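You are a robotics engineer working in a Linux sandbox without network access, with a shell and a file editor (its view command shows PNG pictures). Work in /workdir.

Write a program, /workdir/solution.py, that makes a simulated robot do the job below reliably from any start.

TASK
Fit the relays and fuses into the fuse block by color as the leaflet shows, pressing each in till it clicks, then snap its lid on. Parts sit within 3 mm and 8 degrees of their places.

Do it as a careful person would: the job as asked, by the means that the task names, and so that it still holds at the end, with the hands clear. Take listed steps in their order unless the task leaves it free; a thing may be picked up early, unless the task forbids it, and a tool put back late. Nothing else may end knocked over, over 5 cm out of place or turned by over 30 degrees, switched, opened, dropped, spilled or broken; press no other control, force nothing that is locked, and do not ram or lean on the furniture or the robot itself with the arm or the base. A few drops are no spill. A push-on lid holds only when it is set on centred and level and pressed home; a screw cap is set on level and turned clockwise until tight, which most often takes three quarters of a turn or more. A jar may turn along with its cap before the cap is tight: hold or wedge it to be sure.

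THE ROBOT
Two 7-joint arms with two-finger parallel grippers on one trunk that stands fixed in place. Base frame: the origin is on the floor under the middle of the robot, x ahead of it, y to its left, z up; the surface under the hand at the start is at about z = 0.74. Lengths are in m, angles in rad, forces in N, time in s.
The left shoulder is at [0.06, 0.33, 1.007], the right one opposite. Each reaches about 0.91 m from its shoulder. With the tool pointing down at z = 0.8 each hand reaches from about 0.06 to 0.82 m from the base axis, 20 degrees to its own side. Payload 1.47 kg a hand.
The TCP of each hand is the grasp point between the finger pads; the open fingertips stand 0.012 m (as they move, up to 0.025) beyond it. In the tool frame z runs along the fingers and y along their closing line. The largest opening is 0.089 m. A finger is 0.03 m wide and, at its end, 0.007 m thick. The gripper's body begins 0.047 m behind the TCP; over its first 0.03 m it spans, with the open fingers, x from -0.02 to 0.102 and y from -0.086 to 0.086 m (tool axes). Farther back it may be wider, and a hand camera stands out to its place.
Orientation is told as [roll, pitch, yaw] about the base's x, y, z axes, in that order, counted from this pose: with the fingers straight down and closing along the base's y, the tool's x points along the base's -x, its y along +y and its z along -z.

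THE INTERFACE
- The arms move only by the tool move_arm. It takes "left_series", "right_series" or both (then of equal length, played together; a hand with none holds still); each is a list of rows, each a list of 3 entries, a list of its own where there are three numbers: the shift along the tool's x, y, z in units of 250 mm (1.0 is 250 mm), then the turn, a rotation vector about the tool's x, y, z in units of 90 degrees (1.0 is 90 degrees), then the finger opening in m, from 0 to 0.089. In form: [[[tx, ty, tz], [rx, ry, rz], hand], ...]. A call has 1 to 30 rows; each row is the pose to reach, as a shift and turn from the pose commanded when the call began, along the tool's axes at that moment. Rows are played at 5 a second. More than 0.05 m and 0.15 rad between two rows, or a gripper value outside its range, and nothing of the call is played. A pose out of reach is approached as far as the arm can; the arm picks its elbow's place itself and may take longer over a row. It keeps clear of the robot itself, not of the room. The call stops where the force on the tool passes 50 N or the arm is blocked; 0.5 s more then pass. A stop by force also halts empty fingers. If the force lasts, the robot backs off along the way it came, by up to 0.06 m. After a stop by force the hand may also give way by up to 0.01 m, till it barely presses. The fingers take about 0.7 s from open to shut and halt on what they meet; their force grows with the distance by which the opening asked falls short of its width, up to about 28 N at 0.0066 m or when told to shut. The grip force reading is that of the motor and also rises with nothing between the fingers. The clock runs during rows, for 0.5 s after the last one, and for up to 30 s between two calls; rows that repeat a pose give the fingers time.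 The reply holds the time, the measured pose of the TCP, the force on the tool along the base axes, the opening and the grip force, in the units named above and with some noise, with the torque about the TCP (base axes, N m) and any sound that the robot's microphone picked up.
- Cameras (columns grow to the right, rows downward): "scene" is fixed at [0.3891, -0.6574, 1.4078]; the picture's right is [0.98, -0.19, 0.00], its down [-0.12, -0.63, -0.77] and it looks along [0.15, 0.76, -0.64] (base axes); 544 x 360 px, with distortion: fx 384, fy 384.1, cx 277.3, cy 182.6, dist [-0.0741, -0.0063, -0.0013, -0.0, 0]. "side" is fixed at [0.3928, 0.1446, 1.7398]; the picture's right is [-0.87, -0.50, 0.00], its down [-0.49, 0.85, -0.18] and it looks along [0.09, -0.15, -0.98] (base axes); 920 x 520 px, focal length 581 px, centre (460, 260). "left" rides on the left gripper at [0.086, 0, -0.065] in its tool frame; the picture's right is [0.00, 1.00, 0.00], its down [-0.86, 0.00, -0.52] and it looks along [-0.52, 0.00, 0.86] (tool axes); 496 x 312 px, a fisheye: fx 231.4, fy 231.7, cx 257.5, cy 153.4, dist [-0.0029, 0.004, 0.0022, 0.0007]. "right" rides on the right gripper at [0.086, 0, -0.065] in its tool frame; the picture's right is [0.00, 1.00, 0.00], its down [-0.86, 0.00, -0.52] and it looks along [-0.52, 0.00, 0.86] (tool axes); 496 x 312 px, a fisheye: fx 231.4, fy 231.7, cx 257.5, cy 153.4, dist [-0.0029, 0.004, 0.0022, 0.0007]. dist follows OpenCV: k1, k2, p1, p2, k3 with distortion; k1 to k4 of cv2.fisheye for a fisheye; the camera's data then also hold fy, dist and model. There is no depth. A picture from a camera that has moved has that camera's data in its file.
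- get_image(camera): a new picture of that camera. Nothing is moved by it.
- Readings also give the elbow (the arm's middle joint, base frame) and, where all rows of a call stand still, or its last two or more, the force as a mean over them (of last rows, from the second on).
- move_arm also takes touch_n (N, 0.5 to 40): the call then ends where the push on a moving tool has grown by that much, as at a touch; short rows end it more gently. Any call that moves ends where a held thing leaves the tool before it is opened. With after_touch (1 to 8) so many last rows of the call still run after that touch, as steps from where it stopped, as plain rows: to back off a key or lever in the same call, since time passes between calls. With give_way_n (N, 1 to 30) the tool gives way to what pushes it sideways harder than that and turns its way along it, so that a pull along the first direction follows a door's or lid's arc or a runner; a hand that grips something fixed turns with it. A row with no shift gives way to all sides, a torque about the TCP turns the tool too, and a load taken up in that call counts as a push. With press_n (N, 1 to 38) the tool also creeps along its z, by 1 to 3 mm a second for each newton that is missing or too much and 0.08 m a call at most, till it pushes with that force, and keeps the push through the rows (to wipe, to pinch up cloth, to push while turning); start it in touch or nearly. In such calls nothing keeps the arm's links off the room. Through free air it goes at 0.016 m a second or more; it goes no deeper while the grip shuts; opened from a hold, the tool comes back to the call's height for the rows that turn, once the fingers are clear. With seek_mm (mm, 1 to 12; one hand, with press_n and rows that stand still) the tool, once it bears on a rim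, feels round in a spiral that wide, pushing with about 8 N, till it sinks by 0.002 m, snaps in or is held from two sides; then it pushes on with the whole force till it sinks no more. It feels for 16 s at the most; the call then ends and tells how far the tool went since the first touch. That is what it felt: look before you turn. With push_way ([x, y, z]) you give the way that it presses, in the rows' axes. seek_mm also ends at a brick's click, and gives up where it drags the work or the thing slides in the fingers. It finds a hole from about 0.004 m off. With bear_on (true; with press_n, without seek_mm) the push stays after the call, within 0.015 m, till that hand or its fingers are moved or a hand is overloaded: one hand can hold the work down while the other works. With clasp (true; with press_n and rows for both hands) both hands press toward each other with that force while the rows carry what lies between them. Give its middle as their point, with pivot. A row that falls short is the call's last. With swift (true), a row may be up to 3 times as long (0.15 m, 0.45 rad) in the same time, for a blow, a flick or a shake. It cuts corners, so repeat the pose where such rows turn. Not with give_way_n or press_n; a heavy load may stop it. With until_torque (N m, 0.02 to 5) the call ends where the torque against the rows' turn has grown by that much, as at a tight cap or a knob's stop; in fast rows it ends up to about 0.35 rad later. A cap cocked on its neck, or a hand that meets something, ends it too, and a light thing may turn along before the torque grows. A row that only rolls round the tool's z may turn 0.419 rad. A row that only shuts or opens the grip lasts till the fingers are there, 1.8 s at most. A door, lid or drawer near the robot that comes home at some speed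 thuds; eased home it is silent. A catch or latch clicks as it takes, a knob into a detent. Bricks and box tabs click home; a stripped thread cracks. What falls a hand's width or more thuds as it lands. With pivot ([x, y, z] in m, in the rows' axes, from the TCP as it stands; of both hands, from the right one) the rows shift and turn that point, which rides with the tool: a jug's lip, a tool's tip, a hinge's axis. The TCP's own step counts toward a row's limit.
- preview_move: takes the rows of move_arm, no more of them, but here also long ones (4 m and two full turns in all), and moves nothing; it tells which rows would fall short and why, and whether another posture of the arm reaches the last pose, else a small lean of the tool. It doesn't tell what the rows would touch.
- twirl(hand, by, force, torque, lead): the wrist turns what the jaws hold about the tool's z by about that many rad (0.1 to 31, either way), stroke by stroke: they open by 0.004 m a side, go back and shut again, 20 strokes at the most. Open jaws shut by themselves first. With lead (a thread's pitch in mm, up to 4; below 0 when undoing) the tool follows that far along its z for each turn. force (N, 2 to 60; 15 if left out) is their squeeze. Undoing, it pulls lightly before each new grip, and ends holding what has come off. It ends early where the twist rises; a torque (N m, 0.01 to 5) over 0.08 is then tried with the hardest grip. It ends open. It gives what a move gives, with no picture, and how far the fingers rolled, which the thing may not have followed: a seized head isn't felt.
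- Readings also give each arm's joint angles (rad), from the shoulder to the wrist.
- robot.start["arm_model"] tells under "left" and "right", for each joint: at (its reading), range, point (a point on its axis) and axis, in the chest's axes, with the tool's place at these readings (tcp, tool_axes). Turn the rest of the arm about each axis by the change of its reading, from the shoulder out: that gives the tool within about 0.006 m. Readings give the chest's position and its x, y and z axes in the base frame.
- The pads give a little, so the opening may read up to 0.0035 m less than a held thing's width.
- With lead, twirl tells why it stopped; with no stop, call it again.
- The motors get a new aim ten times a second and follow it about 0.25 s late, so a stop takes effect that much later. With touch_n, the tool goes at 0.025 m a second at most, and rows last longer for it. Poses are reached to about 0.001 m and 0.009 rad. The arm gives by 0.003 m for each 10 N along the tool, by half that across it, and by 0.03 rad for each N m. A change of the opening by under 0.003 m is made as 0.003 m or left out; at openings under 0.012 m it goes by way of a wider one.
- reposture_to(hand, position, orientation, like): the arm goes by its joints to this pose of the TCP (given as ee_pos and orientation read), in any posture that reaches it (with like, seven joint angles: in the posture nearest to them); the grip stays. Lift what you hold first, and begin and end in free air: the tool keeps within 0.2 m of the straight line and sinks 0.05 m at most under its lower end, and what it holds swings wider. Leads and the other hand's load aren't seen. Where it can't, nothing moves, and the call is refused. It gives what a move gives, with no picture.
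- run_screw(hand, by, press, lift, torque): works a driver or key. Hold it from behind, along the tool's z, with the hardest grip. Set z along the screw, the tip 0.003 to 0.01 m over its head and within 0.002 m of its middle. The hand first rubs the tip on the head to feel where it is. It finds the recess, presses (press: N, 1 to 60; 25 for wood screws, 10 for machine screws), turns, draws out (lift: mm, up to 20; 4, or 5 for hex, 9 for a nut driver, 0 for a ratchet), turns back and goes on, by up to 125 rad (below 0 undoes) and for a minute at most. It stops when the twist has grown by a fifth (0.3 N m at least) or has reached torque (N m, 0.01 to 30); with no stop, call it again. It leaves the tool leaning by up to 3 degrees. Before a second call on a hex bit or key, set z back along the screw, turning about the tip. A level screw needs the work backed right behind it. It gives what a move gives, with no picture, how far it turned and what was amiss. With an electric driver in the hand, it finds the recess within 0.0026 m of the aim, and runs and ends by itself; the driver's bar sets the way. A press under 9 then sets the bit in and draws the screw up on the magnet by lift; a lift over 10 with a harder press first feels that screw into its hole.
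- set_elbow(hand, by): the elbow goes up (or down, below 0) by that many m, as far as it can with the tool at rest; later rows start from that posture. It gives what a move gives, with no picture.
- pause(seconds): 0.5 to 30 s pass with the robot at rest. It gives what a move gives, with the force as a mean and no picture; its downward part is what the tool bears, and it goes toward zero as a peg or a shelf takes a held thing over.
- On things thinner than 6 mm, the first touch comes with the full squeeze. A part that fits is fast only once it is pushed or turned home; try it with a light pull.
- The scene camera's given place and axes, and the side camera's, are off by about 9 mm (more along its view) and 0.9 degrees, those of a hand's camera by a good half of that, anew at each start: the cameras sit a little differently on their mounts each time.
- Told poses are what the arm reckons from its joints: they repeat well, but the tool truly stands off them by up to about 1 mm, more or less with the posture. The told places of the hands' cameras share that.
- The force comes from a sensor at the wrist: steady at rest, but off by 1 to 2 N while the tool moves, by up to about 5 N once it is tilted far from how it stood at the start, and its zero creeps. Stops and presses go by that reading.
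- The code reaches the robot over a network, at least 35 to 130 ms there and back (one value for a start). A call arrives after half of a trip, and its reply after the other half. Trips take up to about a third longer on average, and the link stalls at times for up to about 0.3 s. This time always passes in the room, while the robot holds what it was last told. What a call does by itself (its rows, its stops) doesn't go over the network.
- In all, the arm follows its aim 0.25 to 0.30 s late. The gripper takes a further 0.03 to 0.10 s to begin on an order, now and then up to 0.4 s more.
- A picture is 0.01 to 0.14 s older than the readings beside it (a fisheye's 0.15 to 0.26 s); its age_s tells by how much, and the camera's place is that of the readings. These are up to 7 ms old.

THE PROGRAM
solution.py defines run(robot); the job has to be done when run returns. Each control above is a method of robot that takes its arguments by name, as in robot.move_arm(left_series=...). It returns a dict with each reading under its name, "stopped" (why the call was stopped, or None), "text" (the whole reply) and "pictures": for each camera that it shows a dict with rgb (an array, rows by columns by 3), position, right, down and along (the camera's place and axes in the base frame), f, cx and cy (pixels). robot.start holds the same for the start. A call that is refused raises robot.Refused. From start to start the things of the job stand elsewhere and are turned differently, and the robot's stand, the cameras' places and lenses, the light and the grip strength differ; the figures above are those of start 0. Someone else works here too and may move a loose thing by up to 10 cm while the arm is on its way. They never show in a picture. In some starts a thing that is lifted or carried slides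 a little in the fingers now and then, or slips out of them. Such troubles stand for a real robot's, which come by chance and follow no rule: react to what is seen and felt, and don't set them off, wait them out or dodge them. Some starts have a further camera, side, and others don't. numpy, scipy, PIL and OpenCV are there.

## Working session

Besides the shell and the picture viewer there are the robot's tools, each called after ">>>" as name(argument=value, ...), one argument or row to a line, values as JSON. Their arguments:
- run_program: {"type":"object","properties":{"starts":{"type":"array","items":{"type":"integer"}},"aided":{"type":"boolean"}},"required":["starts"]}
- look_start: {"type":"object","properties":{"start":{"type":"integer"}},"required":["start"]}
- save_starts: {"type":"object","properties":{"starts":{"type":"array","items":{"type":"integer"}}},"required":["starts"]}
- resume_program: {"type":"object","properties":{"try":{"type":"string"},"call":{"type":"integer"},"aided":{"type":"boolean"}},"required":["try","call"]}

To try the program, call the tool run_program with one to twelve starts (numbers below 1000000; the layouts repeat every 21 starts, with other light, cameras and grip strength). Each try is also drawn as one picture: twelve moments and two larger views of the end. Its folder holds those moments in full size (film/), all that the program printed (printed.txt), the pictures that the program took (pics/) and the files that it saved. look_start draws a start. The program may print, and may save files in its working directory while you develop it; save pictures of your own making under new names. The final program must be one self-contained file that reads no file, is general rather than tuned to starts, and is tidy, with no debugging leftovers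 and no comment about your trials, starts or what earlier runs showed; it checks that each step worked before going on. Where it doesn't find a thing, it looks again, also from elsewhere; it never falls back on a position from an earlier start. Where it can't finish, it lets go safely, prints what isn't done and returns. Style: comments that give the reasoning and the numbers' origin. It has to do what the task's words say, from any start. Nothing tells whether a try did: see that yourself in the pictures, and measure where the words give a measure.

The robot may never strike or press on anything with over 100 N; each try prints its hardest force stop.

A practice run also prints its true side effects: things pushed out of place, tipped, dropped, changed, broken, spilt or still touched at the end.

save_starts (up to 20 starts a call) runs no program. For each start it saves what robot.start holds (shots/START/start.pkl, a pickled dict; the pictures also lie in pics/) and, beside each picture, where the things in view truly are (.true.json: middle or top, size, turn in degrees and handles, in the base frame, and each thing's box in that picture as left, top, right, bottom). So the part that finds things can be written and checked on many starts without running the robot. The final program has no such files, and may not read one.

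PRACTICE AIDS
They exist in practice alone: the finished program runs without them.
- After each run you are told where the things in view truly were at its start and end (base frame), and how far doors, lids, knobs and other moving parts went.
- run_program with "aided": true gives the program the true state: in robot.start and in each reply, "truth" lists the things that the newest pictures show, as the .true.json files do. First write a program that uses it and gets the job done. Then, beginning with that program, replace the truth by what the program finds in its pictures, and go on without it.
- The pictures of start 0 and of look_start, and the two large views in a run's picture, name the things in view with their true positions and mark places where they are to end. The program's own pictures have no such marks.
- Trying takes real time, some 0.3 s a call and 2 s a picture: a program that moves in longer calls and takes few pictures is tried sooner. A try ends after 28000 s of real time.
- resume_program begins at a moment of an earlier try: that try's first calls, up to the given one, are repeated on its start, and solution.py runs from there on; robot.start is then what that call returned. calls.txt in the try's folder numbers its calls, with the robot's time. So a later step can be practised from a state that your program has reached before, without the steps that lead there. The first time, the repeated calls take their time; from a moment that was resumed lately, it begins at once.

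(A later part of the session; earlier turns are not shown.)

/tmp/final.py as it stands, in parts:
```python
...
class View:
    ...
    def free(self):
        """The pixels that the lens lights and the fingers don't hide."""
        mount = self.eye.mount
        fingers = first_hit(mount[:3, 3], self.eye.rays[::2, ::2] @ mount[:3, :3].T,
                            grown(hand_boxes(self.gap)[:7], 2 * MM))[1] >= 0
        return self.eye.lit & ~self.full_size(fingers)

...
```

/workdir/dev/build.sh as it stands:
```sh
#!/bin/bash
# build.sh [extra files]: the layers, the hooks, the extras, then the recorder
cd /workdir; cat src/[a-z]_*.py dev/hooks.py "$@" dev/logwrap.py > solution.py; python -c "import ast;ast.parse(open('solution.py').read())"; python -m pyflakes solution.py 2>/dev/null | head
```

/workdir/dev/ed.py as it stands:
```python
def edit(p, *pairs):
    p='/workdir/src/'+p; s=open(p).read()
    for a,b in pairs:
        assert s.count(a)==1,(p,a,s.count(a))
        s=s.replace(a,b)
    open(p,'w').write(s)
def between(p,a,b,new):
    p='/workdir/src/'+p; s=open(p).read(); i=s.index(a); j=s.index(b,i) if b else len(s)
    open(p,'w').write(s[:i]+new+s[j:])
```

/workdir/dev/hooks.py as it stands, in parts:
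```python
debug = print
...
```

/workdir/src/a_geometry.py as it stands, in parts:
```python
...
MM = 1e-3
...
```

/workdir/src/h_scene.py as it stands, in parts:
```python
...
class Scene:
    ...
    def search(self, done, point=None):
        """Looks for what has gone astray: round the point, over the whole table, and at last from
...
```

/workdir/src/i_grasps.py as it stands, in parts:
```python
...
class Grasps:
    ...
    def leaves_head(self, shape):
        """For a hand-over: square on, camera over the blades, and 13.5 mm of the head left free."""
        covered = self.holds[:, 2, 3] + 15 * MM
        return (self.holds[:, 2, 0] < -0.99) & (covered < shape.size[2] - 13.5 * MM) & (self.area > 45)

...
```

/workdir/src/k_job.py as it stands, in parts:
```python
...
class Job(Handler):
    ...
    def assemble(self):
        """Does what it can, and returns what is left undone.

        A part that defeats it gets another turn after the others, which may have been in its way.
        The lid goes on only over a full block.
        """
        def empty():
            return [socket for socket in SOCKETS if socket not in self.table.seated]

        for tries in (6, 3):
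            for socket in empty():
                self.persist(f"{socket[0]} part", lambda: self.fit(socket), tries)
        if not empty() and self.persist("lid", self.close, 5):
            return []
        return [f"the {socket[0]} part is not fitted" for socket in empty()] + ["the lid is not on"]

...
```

>>> run_program(
  starts=[121,129,130,131,132,133,134,135],
  aided=true,
)

```text
start 121: the program ran to its end; ended at 1482 s after 936 calls; force stops 0; side effects: none; picture: runs/040_start121/film.png
truly, at the start (base frame, m): red fuse middle [0.685, 0.357, 0.744], turned 145.0 degrees; yellow fuse middle [0.591, 0.377, 0.744], turned -66.0 degrees; blue fuse middle [0.737, 0.34, 0.744], turned -166.0 degrees; green fuse middle [0.549, 0.338, 0.744], turned -124.0 degrees; brown fuse middle [0.471, 0.275, 0.744], turned 73.0 degrees; orange fuse middle [0.63, 0.377, 0.744], turned -177.0 degrees; white fuse middle [0.832, 0.354, 0.744], turned -143.0 degrees; black relay middle [0.701, -0.125, 0.764], turned 0.0 degrees; grey relay middle [0.473, 0.028, 0.754], turned -69.0 degrees; black relay middle [0.447, -0.047, 0.754], turned 28.0 degrees; purple relay middle [0.759, -0.068, 0.748], turned -68.0 degrees; teal relay middle [0.645, -0.069, 0.748], turned 62.0 degrees; fuse block lid middle [0.716, 0.089, 0.767], turned -88.0 degrees; decoy wing middle [0.516, 0.65, 0.759], turned 180.0 degrees; spacer sleeve middle [0.553, -0.34, 0.751], turned -90.0 degrees; carbon drag washer middle [0.63, -0.343, 0.761], turned -90.0 degrees
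truly, at the end (base frame, m): red fuse middle [0.561, 0.164, 0.776], turned 90.0 degrees; yellow fuse middle [0.561, 0.136, 0.775], turned -90.0 degrees; blue fuse middle [0.561, 0.108, 0.775], turned 90.0 degrees; green fuse middle [0.561, 0.08, 0.775], turned 90.0 degrees; brown fuse middle [0.561, 0.052, 0.775], turned -91.0 degrees; orange fuse middle [0.561, 0.024, 0.776], turned 90.0 degrees; white fuse middle [0.561, -0.004, 0.775], turned 90.0 degrees; black relay middle [0.615, 0.07, 0.777], turned -90.0 degrees; grey relay middle [0.615, 0.116, 0.777], turned 90.0 degrees; black relay middle [0.615, 0.162, 0.777], turned -90.0 degrees; purple relay middle [0.615, 0.028, 0.777], turned -90.0 degrees; teal relay middle [0.615, -0.008, 0.777], turned 90.0 degrees; fuse block lid middle [0.59, 0.08, 0.791], turned -90.0 degrees; main gear middle [0.553, -0.415, 0.744], turned -90.0 degrees; spacer sleeve middle [0.553, -0.34, 0.751], turned -90.0 degrees; decoy wing middle [0.516, 0.65, 0.759], turned 180.0 degrees
 552 TROUBLE yellow part the left hand was stopped on its way: stopped in row 5 (left hand): the held thing le
 830 TROUBLE brown part it slipped out of the left hand 
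 936 RESULT [] 1481.7

start 129: the program ran to its end; ended at 1492 s after 956 calls; force stops 0; side effects: none; picture: runs/040_start129/film.png
truly, at the start (base frame, m): red fuse middle [0.52, 0.206, 0.744], turned 139.0 degrees; yellow fuse middle [0.341, 0.034, 0.744], turned -171.0 degrees; blue fuse middle [0.727, 0.082, 0.744], turned 8.0 degrees; green fuse middle [0.486, 0.091, 0.744], turned 171.0 degrees; brown fuse middle [0.425, -0.084, 0.744], turned -41.0 degrees; orange fuse middle [0.604, 0.082, 0.744], turned -134.0 degrees; white fuse middle [0.676, 0.18, 0.744], turned -79.0 degrees; black relay middle [0.597, -0.356, 0.754], turned -100.0 degrees; grey relay middle [0.568, -0.233, 0.754], turned -43.0 degrees; black relay middle [0.369, -0.234, 0.754], turned 75.0 degrees; purple relay middle [0.665, -0.351, 0.748], turned -29.0 degrees; teal relay middle [0.654, -0.238, 0.748], turned -2.0 degrees; fuse block lid middle [0.68, -0.08, 0.767], turned -85.0 degrees; decoy wing middle [0.466, 0.5, 0.759], turned -180.0 degrees
truly, at the end (base frame, m): red fuse middle [0.511, 0.014, 0.775], turned -91.0 degrees; yellow fuse middle [0.511, -0.014, 0.775], turned 90.0 degrees; blue fuse middle [0.511, -0.042, 0.775], turned 90.0 degrees; green fuse middle [0.511, -0.07, 0.775], turned 90.0 degrees; brown fuse middle [0.511, -0.098, 0.776], turned -90.0 degrees; orange fuse middle [0.511, -0.126, 0.775], turned 90.0 degrees; white fuse middle [0.511, -0.154, 0.775], turned 90.0 degrees; grey relay middle [0.565, -0.034, 0.777], turned -90.0 degrees; black relay middle [0.565, 0.012, 0.777], turned -90.0 degrees; purple relay middle [0.565, -0.122, 0.777], turned -90.0 degrees; teal relay middle [0.565, -0.158, 0.777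], turned 90.0 degrees; fuse block lid middle [0.54, -0.07, 0.791], turned -90.0 degrees; decoy wing middle [0.466, 0.5, 0.759], turned -180.0 degrees; spacer sleeve middle [0.503, -0.49, 0.751], turned -90.0 degrees; main gear middle [0.503, -0.565, 0.744], turned -90.0 degrees; carbon drag washer middle [0.58, -0.493, 0.761], turned -90.0 degrees
 158 TROUBLE black part the black one is not where it was 
 403 TROUBLE green part the fingers got no proper hold 
 427 TROUBLE green part the fingers got no proper hold 
 602 TROUBLE yellow part it slipped out of the left hand 
 956 RESULT [] 1491.7

start 130: the program ran to its end; ended at 1556 s after 954 calls; force stops 0; side effects: none; picture: runs/040_start130/film.png
truly, at the start (base frame, m): red fuse middle [0.63, 0.292, 0.744], turned 102.0 degrees; yellow fuse middle [0.373, 0.077, 0.744], turned 13.0 degrees; blue fuse middle [0.744, 0.226, 0.744], turned 82.0 degrees; green fuse middle [0.544, 0.16, 0.751], turned 99.0 degrees; brown fuse middle [0.403, 0.133, 0.744], turned 100.0 degrees; orange fuse middle [0.596, 0.179, 0.744], turned 50.0 degrees; white fuse middle [0.707, 0.296, 0.744], turned 82.0 degrees; black relay middle [0.666, -0.22, 0.754], turned 160.0 degrees; grey relay middle [0.614, -0.29, 0.754], turned -126.0 degrees; black relay middle [0.418, -0.216, 0.754], turned 34.0 degrees; purple relay middle [0.809, -0.228, 0.748], turned -82.0 degrees; teal relay middle [0.683, -0.107, 0.748], turned -7.0 degrees; fuse block lid middle [0.698, 0.048, 0.767], turned -88.0 degrees; spacer sleeve middle [0.503, -0.39, 0.751], turned -90.0 degrees; carbon drag washer middle [0.58, -0.393, 0.761], turned -90.0 degrees
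truly, at the end (base frame, m): red fuse middle [0.511, 0.114, 0.775], turned 90.0 degrees; yellow fuse middle [0.511, 0.086, 0.775], turned 90.0 degrees; blue fuse middle [0.511, 0.058, 0.775], turned -90.0 degrees; green fuse middle [0.511, 0.03, 0.775], turned -90.0 degrees; brown fuse middle [0.511, 0.002, 0.775], turned 90.0 degrees; orange fuse middle [0.511, -0.026, 0.775], turned -90.0 degrees; white fuse middle [0.511, -0.054, 0.775], turned 90.0 degrees; black relay middle [0.565, 0.02, 0.777], turned -90.0 degrees; grey relay middle [0.565, 0.066, 0.777], turned -90.0 degrees; black relay middle [0.565, 0.112, 0.777], turned 90.0 degrees; purple relay middle [0.565, -0.022, 0.777], turned -90.0 degrees; teal relay middle [0.565, -0.058, 0.777], turned -90.0 degrees; fuse block lid middle [0.54, 0.03, 0.791], turned -90.0 degrees; main gear middle [0.503, -0.465, 0.744], turned -90.0 degrees; spacer sleeve middle [0.503, -0.39, 0.751], turned -90.0 degrees; decoy wing middle [0.466, 0.6, 0.759], turned -180.0 degrees
 170 TROUBLE black part it slipped out of the right hand 
 192 TROUBLE black part it slipped out of the right hand 
 797 TROUBLE orange part it slipped out of the left hand 
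 954 RESULT [] 1555.7

start 131: the program ran to its end; ended at 1455 s after 927 calls; force stops 0; side effects: none; picture: runs/040_start131/film.png
truly, at the start (base frame, m): red fuse middle [0.683, 0.201, 0.744], turned 136.0 degrees; yellow fuse middle [0.404, 0.099, 0.744], turned 85.0 degrees; blue fuse middle [0.756, 0.093, 0.744], turned -132.0 degrees; green fuse middle [0.447, -0.041, 0.744], turned 35.0 degrees; brown fuse middle [0.409, 0.169, 0.744], turned 162.0 degrees; orange fuse middle [0.546, 0.209, 0.744], turned 88.0 degrees; white fuse middle [0.788, 0.18, 0.744], turned 93.0 degrees; black relay middle [0.651, -0.275, 0.764], turned 0.0 degrees; grey relay middle [0.535, -0.275, 0.764], turned 0.0 degrees; black relay middle [0.396, -0.11, 0.754], turned 23.0 degrees; purple relay middle [0.739, -0.222, 0.748], turned 54.0 degrees; teal relay middle [0.599, -0.222, 0.748], turned 49.0 degrees; fuse block lid middle [0.669, -0.064, 0.767], turned -90.0 degrees; decoy wing middle [0.466, 0.5, 0.759], turned 180.0 degrees
truly, at the end (base frame, m): red fuse middle [0.511, 0.014, 0.775], turned 90.0 degrees; yellow fuse middle [0.511, -0.014, 0.775], turned 90.0 degrees; blue fuse middle [0.511, -0.042, 0.775], turned -90.0 degrees; green fuse middle [0.511, -0.07, 0.775], turned 90.0 degrees; brown fuse middle [0.511, -0.098, 0.775], turned -90.0 degrees; orange fuse middle [0.511, -0.126, 0.775], turned 90.0 degrees; white fuse middle [0.511, -0.154, 0.775], turned 90.0 degrees; black relay middle [0.565, 0.012, 0.777], turned 90.0 degrees; black relay middle [0.565, -0.08, 0.777], turned -90.0 degrees; purple relay middle [0.565, -0.122, 0.777], turned -90.0 degrees; teal relay middle [0.565, -0.158, 0.777], turned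 -90.0 degrees; fuse block lid middle [0.54, -0.07, 0.791], turned -90.0 degrees; decoy wing middle [0.466, 0.5, 0.759], turned 180.0 degrees; spacer sleeve middle [0.503, -0.49, 0.751], turned -90.0 degrees; main gear middle [0.503, -0.565, 0.744], turned -90.0 degrees; carbon drag washer middle [0.58, -0.493, 0.761], turned -90.0 degrees
 231 TROUBLE teal part the right hand was stopped on its way: stopped in row 11 (right hand): the held thing l
 410 TROUBLE green part it slipped out of the right hand 
 821 TROUBLE brown part it slipped out of the left hand 
 927 RESULT [] 1454.8

start 132: the program ran to its end; ended at 1218 s after 788 calls; force stops 0; side effects: none; picture: runs/040_start132/film.png
truly, at the start (base frame, m): red fuse middle [0.633, 0.185, 0.762], turned 0.0 degrees; yellow fuse middle [0.558, 0.251, 0.744], turned 90.0 degrees; blue fuse middle [0.73, 0.138, 0.744], turned -51.0 degrees; green fuse middle [0.46, -0.002, 0.744], turned 42.0 degrees; brown fuse middle [0.384, 0.18, 0.744], turned 103.0 degrees; orange fuse middle [0.609, 0.129, 0.744], turned 89.0 degrees; white fuse middle [0.696, 0.256, 0.744], turned 67.0 degrees; black relay middle [0.597, -0.282, 0.754], turned -115.0 degrees; grey relay middle [0.535, -0.225, 0.764], turned 0.0 degrees; black relay middle [0.532, -0.322, 0.754], turned 159.0 degrees; purple relay middle [0.685, -0.295, 0.748], turned 179.0 degrees; teal relay middle [0.619, -0.075, 0.748], turned -78.0 degrees; fuse block lid middle [0.7, -0.02, 0.767], turned -90.0 degrees; spacer sleeve middle [0.503, -0.44, 0.751], turned -90.0 degrees; carbon drag washer middle [0.58, -0.443, 0.761], turned -90.0 degrees
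truly, at the end (base frame, m): red fuse middle [0.511, 0.064, 0.775], turned 90.0 degrees; yellow fuse middle [0.511, 0.036, 0.775], turned 90.0 degrees; blue fuse middle [0.511, 0.008, 0.775], turned 90.0 degrees; green fuse middle [0.511, -0.02, 0.775], turned 90.0 degrees; brown fuse middle [0.511, -0.048, 0.775], turned 90.0 degrees; orange fuse middle [0.511, -0.076, 0.776], turned 90.0 degrees; white fuse middle [0.511, -0.104, 0.775], turned 90.0 degrees; black relay middle [0.565, -0.03, 0.777], turned -90.0 degrees; purple relay middle [0.565, -0.072, 0.777], turned -90.0 degrees; teal relay middle [0.565, -0.108, 0.777], turned -90.0 degrees; fuse block lid middle [0.54, -0.02, 0.791], turned -90.0 degrees; decoy wing middle [0.466, 0.55, 0.759], turned -180.0 degrees; spacer sleeve middle [0.503, -0.44, 0.751], turned -90.0 degrees; main gear middle [0.503, -0.515, 0.744], turned -90.0 degrees; carbon drag washer middle [0.58, -0.443, 0.761], turned -90.0 degrees; steel drag washer middle [0.58, -0.507, 0.761], turned -90.0 degrees
 788 RESULT [] 1217.6

start 133: the program ran to its end; ended at 1654 s after 1027 calls; force stops 0; side effects: none; picture: runs/040_start133/film.png
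truly, at the start (base frame, m): red fuse middle [0.622, 0.16, 0.744], turned -136.0 degrees; yellow fuse middle [0.464, -0.01, 0.744], turned 148.0 degrees; blue fuse middle [0.744, 0.025, 0.744], turned -30.0 degrees; green fuse middle [0.594, 0.046, 0.744], turned 17.0 degrees; brown fuse middle [0.503, 0.124, 0.744], turned -13.0 degrees; orange fuse middle [0.677, 0.017, 0.744], turned -166.0 degrees; white fuse middle [0.768, 0.148, 0.744], turned 171.0 degrees; black relay middle [0.596, -0.411, 0.754], turned -170.0 degrees; grey relay middle [0.585, -0.325, 0.764], turned 0.0 degrees; black relay middle [0.476, -0.256, 0.754], turned 62.0 degrees; purple relay middle [0.747, -0.408, 0.748], turned 23.0 degrees; teal relay middle [0.54, -0.252, 0.748], turned 132.0 degrees; fuse block lid middle [0.727, -0.161, 0.767], turned -93.0 degrees; decoy wing middle [0.516, 0.45, 0.759], turned -180.0 degrees
truly, at the end (base frame, m): red fuse middle [0.561, -0.036, 0.775], turned 90.0 degrees; yellow fuse middle [0.561, -0.064, 0.775], turned -90.0 degrees; blue fuse middle [0.561, -0.092, 0.775], turned -90.0 degrees; green fuse middle [0.561, -0.12, 0.775], turned 90.0 degrees; brown fuse middle [0.561, -0.148, 0.775], turned -90.0 degrees; orange fuse middle [0.561, -0.176, 0.775], turned 90.0 degrees; white fuse middle [0.561, -0.204, 0.775], turned 90.0 degrees; black relay middle [0.615, -0.13, 0.777], turned 90.0 degrees; grey relay middle [0.615, -0.084, 0.777], turned 90.0 degrees; black relay middle [0.615, -0.038, 0.777], turned -90.0 degrees; purple relay middle [0.615, -0.172, 0.777], turned 90.0 degrees; teal relay middle [0.615, -0.208, 0.777], turned 90.0 degrees; fuse block lid middle [0.59, -0.12, 0.791], turned -90.0 degrees; decoy wing middle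 [0.516, 0.45, 0.759], turned -180.0 degrees; spacer sleeve middle [0.553, -0.54, 0.751], turned -90.0 degrees; main gear middle [0.553, -0.615, 0.744], turned -90.0 degrees
 134 TROUBLE black part the black one is not where it was 
 211 TROUBLE black part the right hand was stopped on its way: stopped in row 5 (right hand): the held thing l
 312 TROUBLE teal part it slipped out of the right hand 
 971 TROUBLE lid it slipped out of the right hand 
1027 RESULT [] 1654.2

start 134: the program ran to its end; ended at 1332 s after 847 calls; force stops 0; side effects: none; picture: runs/040_start134/film.png
truly, at the start (base frame, m): red fuse middle [0.683, 0.085, 0.762], turned 0.0 degrees; yellow fuse middle [0.568, 0.193, 0.744], turned 123.0 degrees; blue fuse middle [0.797, 0.157, 0.744], turned 4.0 degrees; green fuse middle [0.451, 0.044, 0.744], turned -47.0 degrees; brown fuse middle [0.409, 0.144, 0.744], turned 16.0 degrees; orange fuse middle [0.634, 0.161, 0.744], turned 143.0 degrees; white fuse middle [0.732, 0.157, 0.744], turned 152.0 degrees; black relay middle [0.717, -0.263, 0.754], turned 0.0 degrees; grey relay middle [0.59, -0.262, 0.758], turned -102.0 degrees; black relay middle [0.414, -0.139, 0.754], turned 117.0 degrees; purple relay middle [0.783, -0.254, 0.748], turned -20.0 degrees; teal relay middle [0.66, -0.288, 0.748], turned -23.0 degrees; fuse block lid middle [0.738, -0.101, 0.767], turned -91.0 degrees
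truly, at the end (base frame, m): red fuse middle [0.561, -0.036, 0.775], turned 90.0 degrees; yellow fuse middle [0.561, -0.064, 0.776], turned 90.0 degrees; blue fuse middle [0.561, -0.092, 0.775], turned -90.0 degrees; green fuse middle [0.561, -0.12, 0.775], turned 90.0 degrees; brown fuse middle [0.561, -0.148, 0.775], turned 90.0 degrees; orange fuse middle [0.561, -0.176, 0.775], turned 90.0 degrees; white fuse middle [0.561, -0.204, 0.775], turned 90.0 degrees; black relay middle [0.615, -0.13, 0.777], turned 90.0 degrees; grey relay middle [0.615, -0.084, 0.777], turned -90.0 degrees; black relay middle [0.615, -0.038, 0.777], turned -90.0 degrees; purple relay middle [0.615, -0.172, 0.777], turned 90.0 degrees; teal relay middle [0.615, -0.208, 0.777], turned 90.0 degrees; fuse block lid middle [0.59, -0.12, 0.791], turned -90.0 degrees; decoy wing middle [0.516, 0.45, 0.759], turned -180.0 degrees; spacer sleeve middle [0.553, -0.54, 0.751], turned -90.0 degrees; main gear middle [0.553, -0.615, 0.744], turned -90.0 degrees
 847 RESULT [] 1331.5

start 135: the program ran to its end; ended at 1356 s after 877 calls; force stops 0; side effects: none; picture: runs/040_start135/film.png
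truly, at the start (base frame, m): red fuse middle [0.597, 0.256, 0.744], turned 33.0 degrees; yellow fuse middle [0.372, 0.059, 0.744], turned -145.0 degrees; blue fuse middle [0.731, 0.141, 0.744], turned -117.0 degrees; green fuse middle [0.498, 0.121, 0.744], turned -114.0 degrees; brown fuse middle [0.404, 0.236, 0.744], turned -106.0 degrees; orange fuse middle [0.598, 0.119, 0.744], turned -72.0 degrees; white fuse middle [0.673, 0.185, 0.762], turned 0.0 degrees; black relay middle [0.614, -0.137, 0.754], turned 90.0 degrees; grey relay middle [0.565, -0.164, 0.754], turned -147.0 degrees; black relay middle [0.43, -0.013, 0.754], turned 96.0 degrees; purple relay middle [0.734, -0.17, 0.748], turned -12.0 degrees; teal relay middle [0.66, -0.307, 0.748], turned -24.0 degrees; fuse block lid middle [0.7, -0.02, 0.767], turned -90.0 degrees; spacer sleeve middle [0.503, -0.44, 0.751], turned -90.0 degrees
truly, at the end (base frame, m): red fuse middle [0.511, 0.064, 0.775], turned 90.0 degrees; yellow fuse middle [0.511, 0.036, 0.775], turned 90.0 degrees; blue fuse middle [0.511, 0.008, 0.775], turned 90.0 degrees; green fuse middle [0.511, -0.02, 0.775], turned 90.0 degrees; brown fuse middle [0.511, -0.048, 0.775], turned 90.0 degrees; orange fuse middle [0.511, -0.076, 0.775], turned -90.0 degrees; white fuse middle [0.511, -0.104, 0.775], turned 90.0 degrees; black relay middle [0.565, -0.03, 0.777], turned -90.0 degrees; grey relay middle [0.565, 0.016, 0.777], turned -90.0 degrees; black relay middle [0.565, 0.062, 0.777], turned -90.0 degrees; purple relay middle [0.565, -0.072, 0.777], turned -90.0 degrees; teal relay middle [0.565, -0.108, 0.777], turned -90.0 degrees; fuse block lid middle [0.54, -0.02, 0.791], turned -90.0 degrees; decoy wing middle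 [0.466, 0.55, 0.759], turned -180.0 degrees; spacer sleeve middle [0.503, -0.44, 0.751], turned -90.0 degrees; main gear middle [0.503, -0.515, 0.744], turned -90.0 degrees
 819 TROUBLE lid it slipped out of the right hand 
 877 RESULT [] 1355.9
```

```bash
cd /workdir; sed -n 1,50p runs/040_start121/debug.txt | cut -c1-180; ls runs/039_start121/pics/*.png | sed 's/.*\///' | sort -n | sed -n 28,75p | tr '\n' ' '; python - <<'E'
import cv2,glob,numpy as np
f=sorted(glob.glob('runs/039_start121/pics/*.png'),key=lambda f:int(f.split('/')[-1].split('_')[0]))
f=[x for x in f if int(x.split('/')[-1].split('_')[0])>98][:24]
ims=[]
for x in f:
    im=cv2.imread(x); cv2.putText(im,x.split('/')[-1],(5,20),0,0.6,(0,255,255),2); ims.append(im)
cv2.imwrite('/tmp/m.png',np.vstack([np.hstack(ims[i:i+4]) for i in range(0,24,4)]))
E
```

```text
  30 calibrate left 8 80 0.15 [589.7  78.8 769.8]
  76 calibrate right 8 96 0.32 [590.6  80.7 770.5]
  94    lid 0.67 [0.716 0.088 0.74 ]
  94    found orange 1.21 [0.636 0.376 0.745] False [0. 1. 0.]
  94    found yellow 1.18 [0.589 0.382 0.745] False [0. 1. 0.]
  94    found blue 1.17 [0.743 0.34  0.745] False [0. 1. 0.]
  94    found teal 1.15 [ 0.642 -0.075  0.748] False [0. 1. 0.]
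  94    found green 1.12 [0.552 0.342 0.745] False [0. 1. 0.]
  94    found red 1.11 [0.69  0.352 0.745] False [0. 1. 0.]
  94    found black 1.08 [ 0.702 -0.125  0.77 ] True [0. 0. 1.]
  94    found brown 1.07 [0.47  0.268 0.745] False [0. 1. 0.]
  94    found purple 0.90 [ 0.758 -0.062  0.748] False [0. 1. 0.]
  94    found black 0.89 [ 0.442 -0.049  0.754] False [0. 1. 0.]
  94    found white 0.87 [0.838 0.356 0.745] False [0. 1. 0.]
  94    found grey 0.82 [0.471 0.033 0.754] False [0. 1. 0.]
  94 grey pass left room 7.0 worth 8.2 t 142.0
  99    confirm grey 0.82 0.99 [-1.2 -1.5]
 103    take left pass short 0.3 [-0.5 -0.1  0.3]
 104    gap 28.1 of 28.0 [-0.1 -0.2  0.6]
 112       ~truth before err(tool) [ 0.3 -0.9 -0. ] tilt 47 vs 47 yaw 76.0
 112    measure left 0.32 [ 1.4  0.  -0.5] 0.6 deg
 112       ~truth after  err(tool) [ 1.8 -0.9 -0.6] tilt 46 vs 47 yaw 76.0
 117    taker short 0.5 at 42.5 [-0.3  0.1 -0.2]
 118    gap 28.1 of 28.0 [-0.3 -0.2 -0.1] [-0.4 -0.1 -0.7]
 124       ~truth before err(tool) [-0.9 -0.5  2. ] tilt 46 vs 47 yaw 76.0
 124    measure right 0.29 [-0.2  0.  -0.3] 1.7 deg
 124       ~truth after  err(tool) [-0.9 -0.5  1.6] tilt 47 vs 47 yaw 76.0
 132       ~truth at socket err(tool) [-1.4 -0.5  1.9] tilt 0 vs 1 yaw 90.0
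 134       press 9 give_way_n [-1.3 -0.1  7.3] [-4.  -2.3  7.9] 
 135       press 15 give_way_n [-1.8 -0.1  2.8] [-1.3 -0.4 12.7] 
 136    heard: snap
 136       press 19 pivot [-1.7 -0.1 -1.8] [-1.9 -1.8 14.9] 
 144 black pass right room 7.0 worth 8.2 t 248.2
 147    confirm black 0.89 1.16 [0.2 0.3]
 154    take right pass short 0.5 [-0.4 -0.1 -0.3]
 155    gap 28.1 of 28.0 [-0.5  0.  -0.3]
 162       ~truth before err(tool) [-0.5 -0.7  0.1] tilt 47 vs 47 yaw -75.0
 162    measure right 0.21 [-1.4 -0.   0.3] 2.3 deg
 162       ~truth after  err(tool) [-1.9 -0.7  0.2] tilt 45 vs 47 yaw -75.0
 167    taker short 0.9 at 40.5 [ 0.1 -0.2  0. ]
 168    gap 28.1 of 28.0 [ 0.  -1.2  0.4] [-0.3  0.6 -0.8]
 174       ~truth before err(tool) [ 1.6  0.4 -2.4] tilt 45 vs 47 yaw -75.0
 174    measure left 0.23 [ 0.  -0.   0.9] 0.4 deg
 174       ~truth after  err(tool) [ 1.7  0.4 -1.4] tilt 45 vs 47 yaw -75.0
 182       ~truth at socket err(tool) [ 1.7  0.6 -1.4] tilt 0 vs 3 yaw -91.0
 184       press 9 give_way_n [1.6 1.5 9.4] [-0.1  0.4  8. ] 
 185       press 15 give_way_n [1.9 1.3 6.9] [-2.1  0.7 14.8] 
 186       press 19 pivot [ 2.2 -0.   5.3] [-2.6 -0.5 18.9] 
 187    heard: snap
 187       press 23 pivot [1.8 0.2 1.1] [-5.2  0.8 20.6] 
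099_right.png 103_right.png 106_right.png 110_right.png 113_right.png 119_left.png 135_left.png 138_right.png 152_left.png 155_left.png 171_left.png 174_right.png 186_left.png 190_left.png 205_left.png 208_right.png 220_left.png 223_left.png 231_left.png 235_right.png 247_left.png 250_left.png 265_left.png 268_right.png 276_left.png 278_right.png 286_left.png 290_left.png 293_left.png 298_left.png 312_left.png 315_left.png 319_left.png 324_right.png 327_right.png 330_right.png 334_right.png 337_right.png 340_right.png 355_right.png 358_left.png 365_right.png 367_left.png 395_right.png 423_right.png 443_right.png 448_left.png 458_left.png 
```

View /tmp/m.png

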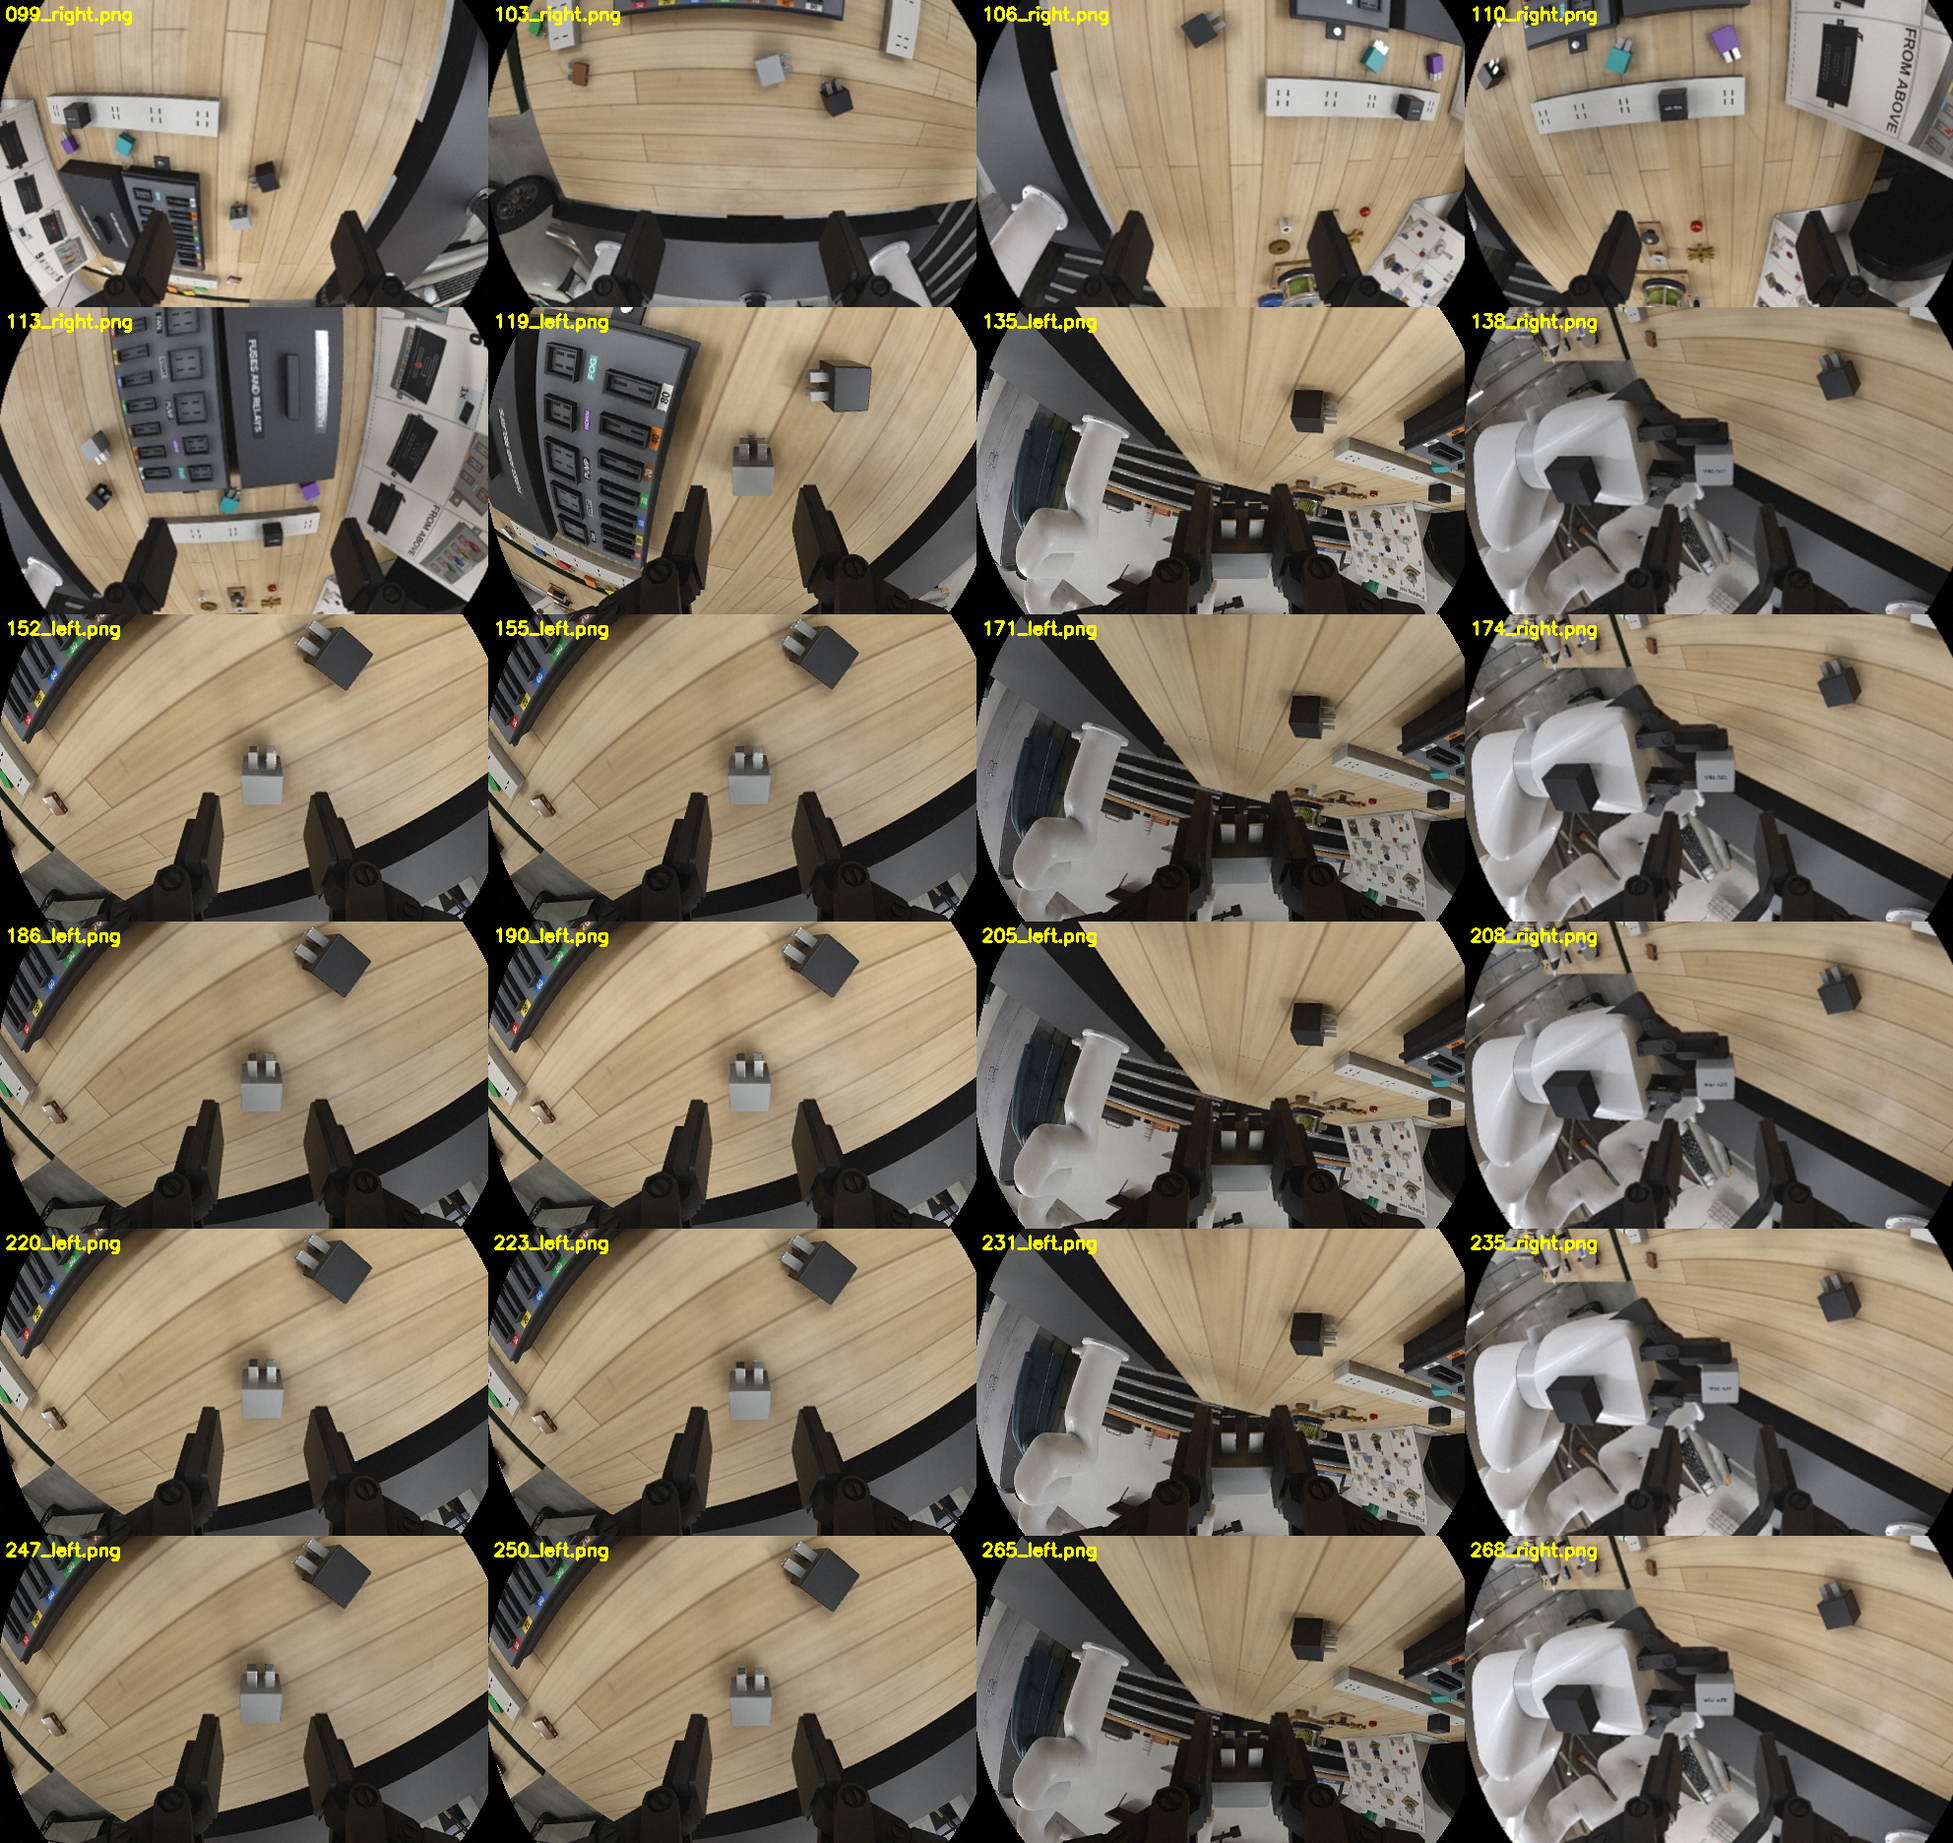

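```bash
cd /workdir; python - <<'E'
import glob,re,numpy as np,collections
np.set_printoptions(precision=2,suppress=True,linewidth=160)
D=collections.defaultdict(list); AT=collections.defaultdict(list)
for f in sorted(glob.glob('runs/03[4-9]*/debug.txt')+glob.glob('runs/04*/debug.txt')):
    kind=None;stage=0
    for l in open(f):
        m=re.match(r'\s*\d+ (\w+) (pass|fit|move|drag|left|right) ',l)
        if m: kind=m[1];stage=0
        m=re.search(r'~truth (before|after) +err\(tool\) \[(.*?)\]',l)
        if m:
            v=[float(x) for x in m[2].split()]
            if m[1]=='before': b=v
            else: D[kind,min(stage,2)].append(b+v); stage+=1
        m=re.search(r'taker short (\S+) at (\S+)',l)
        if m: AT[kind].append(float(m[2]))
for k in sorted(D):
    a=np.array(D[k]); print(k,len(a),'before mean',a[:,[0,2]].mean(0),'sd',a[:,[0,2]].std(0),'max',np.abs(a[:,[0,2]]).max(0),'| after mean',a[:,[3,5]].mean(0),'sd',a[:,[3,5]].std(0),'max',np.abs(a[:,[3,5]]).max(0))
for k in AT: print(k,sorted(collections.Counter(AT[k]).items()))
E
cat runs/03[4-9]*/printed.txt runs/04*/debug.txt | grep -v TROUBLE | grep -E "^( *[0-9]+ )?(\w+ part|lid|looking round):" | sed -E 's/^ *[0-9]+ //; s/(left|right)/X/g; s/row [0-9]+//; s/^\w+ part/part/' | cut -c1-110 | sort | uniq -c | sort -rn; cat dev/t_slide.py
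```

```text
('black', 0) 44 before mean [-0.03 -0.26] sd [0.71 1.14] max [2.1 4.3] | after mean [-0.32  0.15] sd [1.11 0.54] max [2.8 1.3]
('black', 1) 44 before mean [ 0.12 -0.38] sd [0.67 1.18] max [1.6 2.9] | after mean [-0.03 -0.39] sd [0.53 0.64] max [1.7 1.8]
('black', 2) 1 before mean [ 0.8 -2.1] sd [0. 0.] max [0.8 2.1] | after mean [ 0.3 -0.5] sd [0. 0.] max [0.3 0.5]
('blue', 0) 23 before mean [-0.01 -0.18] sd [0.98 1.21] max [2.8 4.8] | after mean [ 0.22 -0.28] sd [1.04 0.65] max [2.7 1.9]
('blue', 1) 23 before mean [-0.05  0.14] sd [0.43 1.  ] max [1.2 2.9] | after mean [-0.24 -0.22] sd [0.5  0.61] max [1.1 1.5]
('brown', 0) 26 before mean [-0.12 -0.14] sd [0.72 0.63] max [1.9 1.8] | after mean [ 0.1  -0.36] sd [1.07 0.51] max [1.9 1.4]
('brown', 1) 26 before mean [-0.03  0.18] sd [0.4  1.04] max [0.9 2.5] | after mean [ 0.05 -0.36] sd [0.46 0.84] max [1.  2.1]
('green', 0) 20 before mean [-0.06 -0.05] sd [0.88 0.95] max [2.2 3.2] | after mean [ 0.14 -0.14] sd [0.81 0.62] max [1.7 1.5]
('green', 1) 19 before mean [-0.08  0.08] sd [0.35 0.96] max [1.  2.1] | after mean [-0.12 -0.45] sd [0.45 0.82] max [0.8 2.1]
('green', 2) 1 before mean [-1.6 -2.2] sd [0. 0.] max [1.6 2.2] | after mean [-0.8  0.1] sd [0. 0.] max [0.8 0.1]
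('grey', 0) 20 before mean [0.16 0.29] sd [0.86 0.4 ] max [2.4 1. ] | after mean [ 0.1  -0.04] sd [0.93 0.62] max [2.4 1.6]
('grey', 1) 20 before mean [ 0.   -0.03] sd [0.44 1.1 ] max [0.9 3. ] | after mean [-0.15  0.15] sd [0.4  0.72] max [0.9 1.8]
('lid', 0) 24 before mean [0.17 0.  ] sd [0.61 0.57] max [1.4 1.4] | after mean [-0.07 -0.27] sd [0.55 0.71] max [1.1 1.5]
('orange', 0) 24 before mean [-0.23 -0.65] sd [1.03 1.15] max [2.7 3.3] | after mean [ 0.62 -0.57] sd [0.97 0.77] max [3.5 2.4]
('orange', 1) 24 before mean [-0.    0.73] sd [0.34 1.03] max [1.2 3.6] | after mean [-0.15  0.22] sd [0.38 0.67] max [0.8 1.4]
('purple', 0) 24 before mean [ 0.3  -0.31] sd [0.76 0.64] max [2.  1.9] | after mean [-0.17 -0.12] sd [0.94 0.52] max [2.5 1.6]
('purple', 1) 24 before mean [-0.03 -0.25] sd [0.42 0.96] max [1.2 2.5] | after mean [-0.17  0.22] sd [0.45 0.61] max [1.2 1.5]
('red', 0) 19 before mean [-0.05 -0.29] sd [0.79 0.99] max [1.5 3.8] | after mean [-0.18 -0.09] sd [0.9  0.71] max [2.  1.7]
('red', 1) 18 before mean [0.09 0.04] sd [0.38 1.  ] max [0.9 2.1] | after mean [ 0.01 -0.26] sd [0.41 0.69] max [0.9 2.1]
('teal', 0) 23 before mean [ 0.11 -0.22] sd [0.87 0.46] max [1.9 1. ] | after mean [ 0.2  -0.26] sd [0.85 0.55] max [2.2 1.3]
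('teal', 1) 23 before mean [-0.04  0.11] sd [0.6 0.8] max [1.6 2. ] | after mean [-0.27  0.35] sd [0.46 0.7 ] max [1.1 1.7]
('white', 0) 22 before mean [0.06 0.01] sd [0.76 0.57] max [2.  1.5] | after mean [ 0.44 -0.45] sd [0.87 0.56] max [1.9 1.4]
('white', 1) 22 before mean [0.   0.41] sd [0.47 0.77] max [1.3 1.7] | after mean [-0.   -0.01] sd [0.5  0.56] max [0.9 1.1]
('white', 2) 1 before mean [-0.3 -4. ] sd [0. 0.] max [0.3 4. ] | after mean [ 0.4 -0.7] sd [0. 0.] max [0.4 0.7]
('yellow', 0) 24 before mean [-0.36  0.  ] sd [0.53 0.94] max [1.1 2.5] | after mean [-0.04 -0.09] sd [0.92 0.65] max [1.9 1.1]
('yellow', 1) 24 before mean [-0.15  0.06] sd [0.45 1.08] max [1.5 2.9] | after mean [ 0.03 -0.28] sd [0.42 0.65] max [1.  1.3]
grey [(36.5, 1), (37.0, 1), (38.0, 2), (38.5, 2), (39.0, 2), (40.0, 2), (40.5, 1), (41.0, 1), (41.5, 5), (42.0, 1), (42.5, 2)]
black [(37.0, 1), (37.5, 3), (38.0, 3), (38.5, 4), (39.0, 3), (39.5, 2), (40.0, 5), (40.5, 7), (41.0, 5), (41.5, 6), (42.0, 2), (42.5, 3)]
teal [(36.5, 1), (38.0, 3), (38.5, 2), (39.0, 6), (39.2, 1), (39.5, 4), (39.7, 1), (40.0, 4), (41.0, 1)]
purple [(37.5, 2), (38.0, 2), (38.5, 6), (39.0, 3), (39.5, 9), (40.5, 2)]
green [(35.3, 3), (35.8, 5), (36.3, 3), (36.8, 3), (37.3, 2), (37.8, 3)]
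blue [(33.8, 1), (35.3, 2), (35.8, 6), (36.3, 8), (36.8, 2), (37.3, 2), (39.3, 2)]
yellow [(34.3, 1), (34.8, 4), (35.3, 2), (35.8, 3), (36.3, 2), (36.8, 5), (37.3, 3), (37.8, 4)]
red [(33.8, 1), (34.3, 1), (34.8, 1), (35.3, 3), (35.8, 4), (36.3, 2), (36.8, 2), (37.3, 1), (37.8, 2), (38.3, 1)]
orange [(34.8, 2), (35.3, 1), (35.8, 3), (36.3, 5), (36.8, 5), (37.3, 4), (38.8, 3), (39.3, 1)]
brown [(34.3, 1), (34.8, 1), (35.3, 3), (35.8, 6), (36.3, 6), (36.8, 3), (37.3, 4), (37.8, 2)]
white [(34.8, 2), (35.3, 2), (35.8, 3), (36.3, 7), (36.8, 4), (37.3, 1), (37.8, 2), (38.3, 1)]
     22 part: it slipped out of the X hand
     10 part: the fingers got no proper hold
      8 part: the X hand was stopped on its way: stopped in  (X hand): the held thing X the tool; the commanded pose i
      4 part: too little of its head is free for the other hand
      3 part: the black one is not where it was
      3 looking round: the X camera could not be calibrated
      3 lid: it slipped out of the X hand
      1 part: the fingers met something on their way down
      1 part: it does not go into its socket
      1 part: it did not stay where it was put
from replay import *
for name in sys.argv[1:]:
  R=Run(name)
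  for c,tag,_ in R.N:
    if tag!='measure': continue
    j=R.job(c,'measure'); hand=j.hand; part,tool=j.held[hand],j.arms.tool(hand)
    views=[R.view(j,k) for k in R.shots(c-8,c)[-2:]]
    known=j.table.known()
    for h in HANDS:
        boxes=placed(j.arms.tool(h),hand_boxes(j.arms.gap(h)))
        known+=[(b,"dark") for b in boxes[:6]]+[(b,"room") for b in boxes[6:]]
    sights=[Sight(v,known) for v in views]; O=OUTLINES[part.shape]
    spread=np.array([2.5*MM,0.7*MM,2.5*MM,0,0.12,0])
    def refined(T):
        for blur,size in((2.0,1.0),(1.0,0.3)):
            score,T=O.refine(sights,part.stuff,T,tool[:3,:3],size*spread,blur,lambda st:0.008*((st/(spread+1e-9))**2).sum(1))
        return score,T
    t0=time.time()
    near=refined(tool@part.pose)
    sh=np.arange(-24,25,3)*MM
    pads=pose(0.018*EZ)
    slides=np.array([pose((x,0,z))@pads@pose(R=turn(a*EY))@inv(pads)@part.pose for x in sh for z in sh for a in np.radians(np.arange(-36,37,12))])
    far=refined(tool@slides[O.score(sights,part.stuff,tool@slides,2.0).argmax()])
    def err(T):
        cc=(T@part.shape.hull[0])[:3,3]; tr=R.truth(c,part.kind,cc)
        return np.linalg.norm(cc-tr['centre'])*1e3 if tr else -1
    rot=refined(near[1]@pose(R=yawed(np.pi/2)))[0]-near[0] if part.shape is BIG_RELAY else 0
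    if part.shape is BIG_RELAY or apart(near[1],far[1])[0]>2*MM or err(near[1])>2:
        print(name,c,part.kind,'near %.2f err %.1f | far %.2f err %.1f | rot %+.2f'%(near[0],err(near[1]),far[0],err(far[1]),rot),'%.1fs'%(time.time()-t0),flush=True)
```

```bash
cd /workdir/dev; python - <<'E'
from ed import *
edit('i_grasps.py',('''        """For a hand-over: square on, camera over the blades, and 13.5 mm of the head left free."""
''','''        """For a hand-over: square on, camera over the blades, and three fifths of the body left free."""
'''),('''(covered < shape.size[2] - 13.5 * MM)''','''(covered < 0.4 * shape.size[2])'''))
edit('k_job.py',('for tries in (6, 3):','for tries in (8, 4):'))
E
./build.sh
```

```text
(no output)
```

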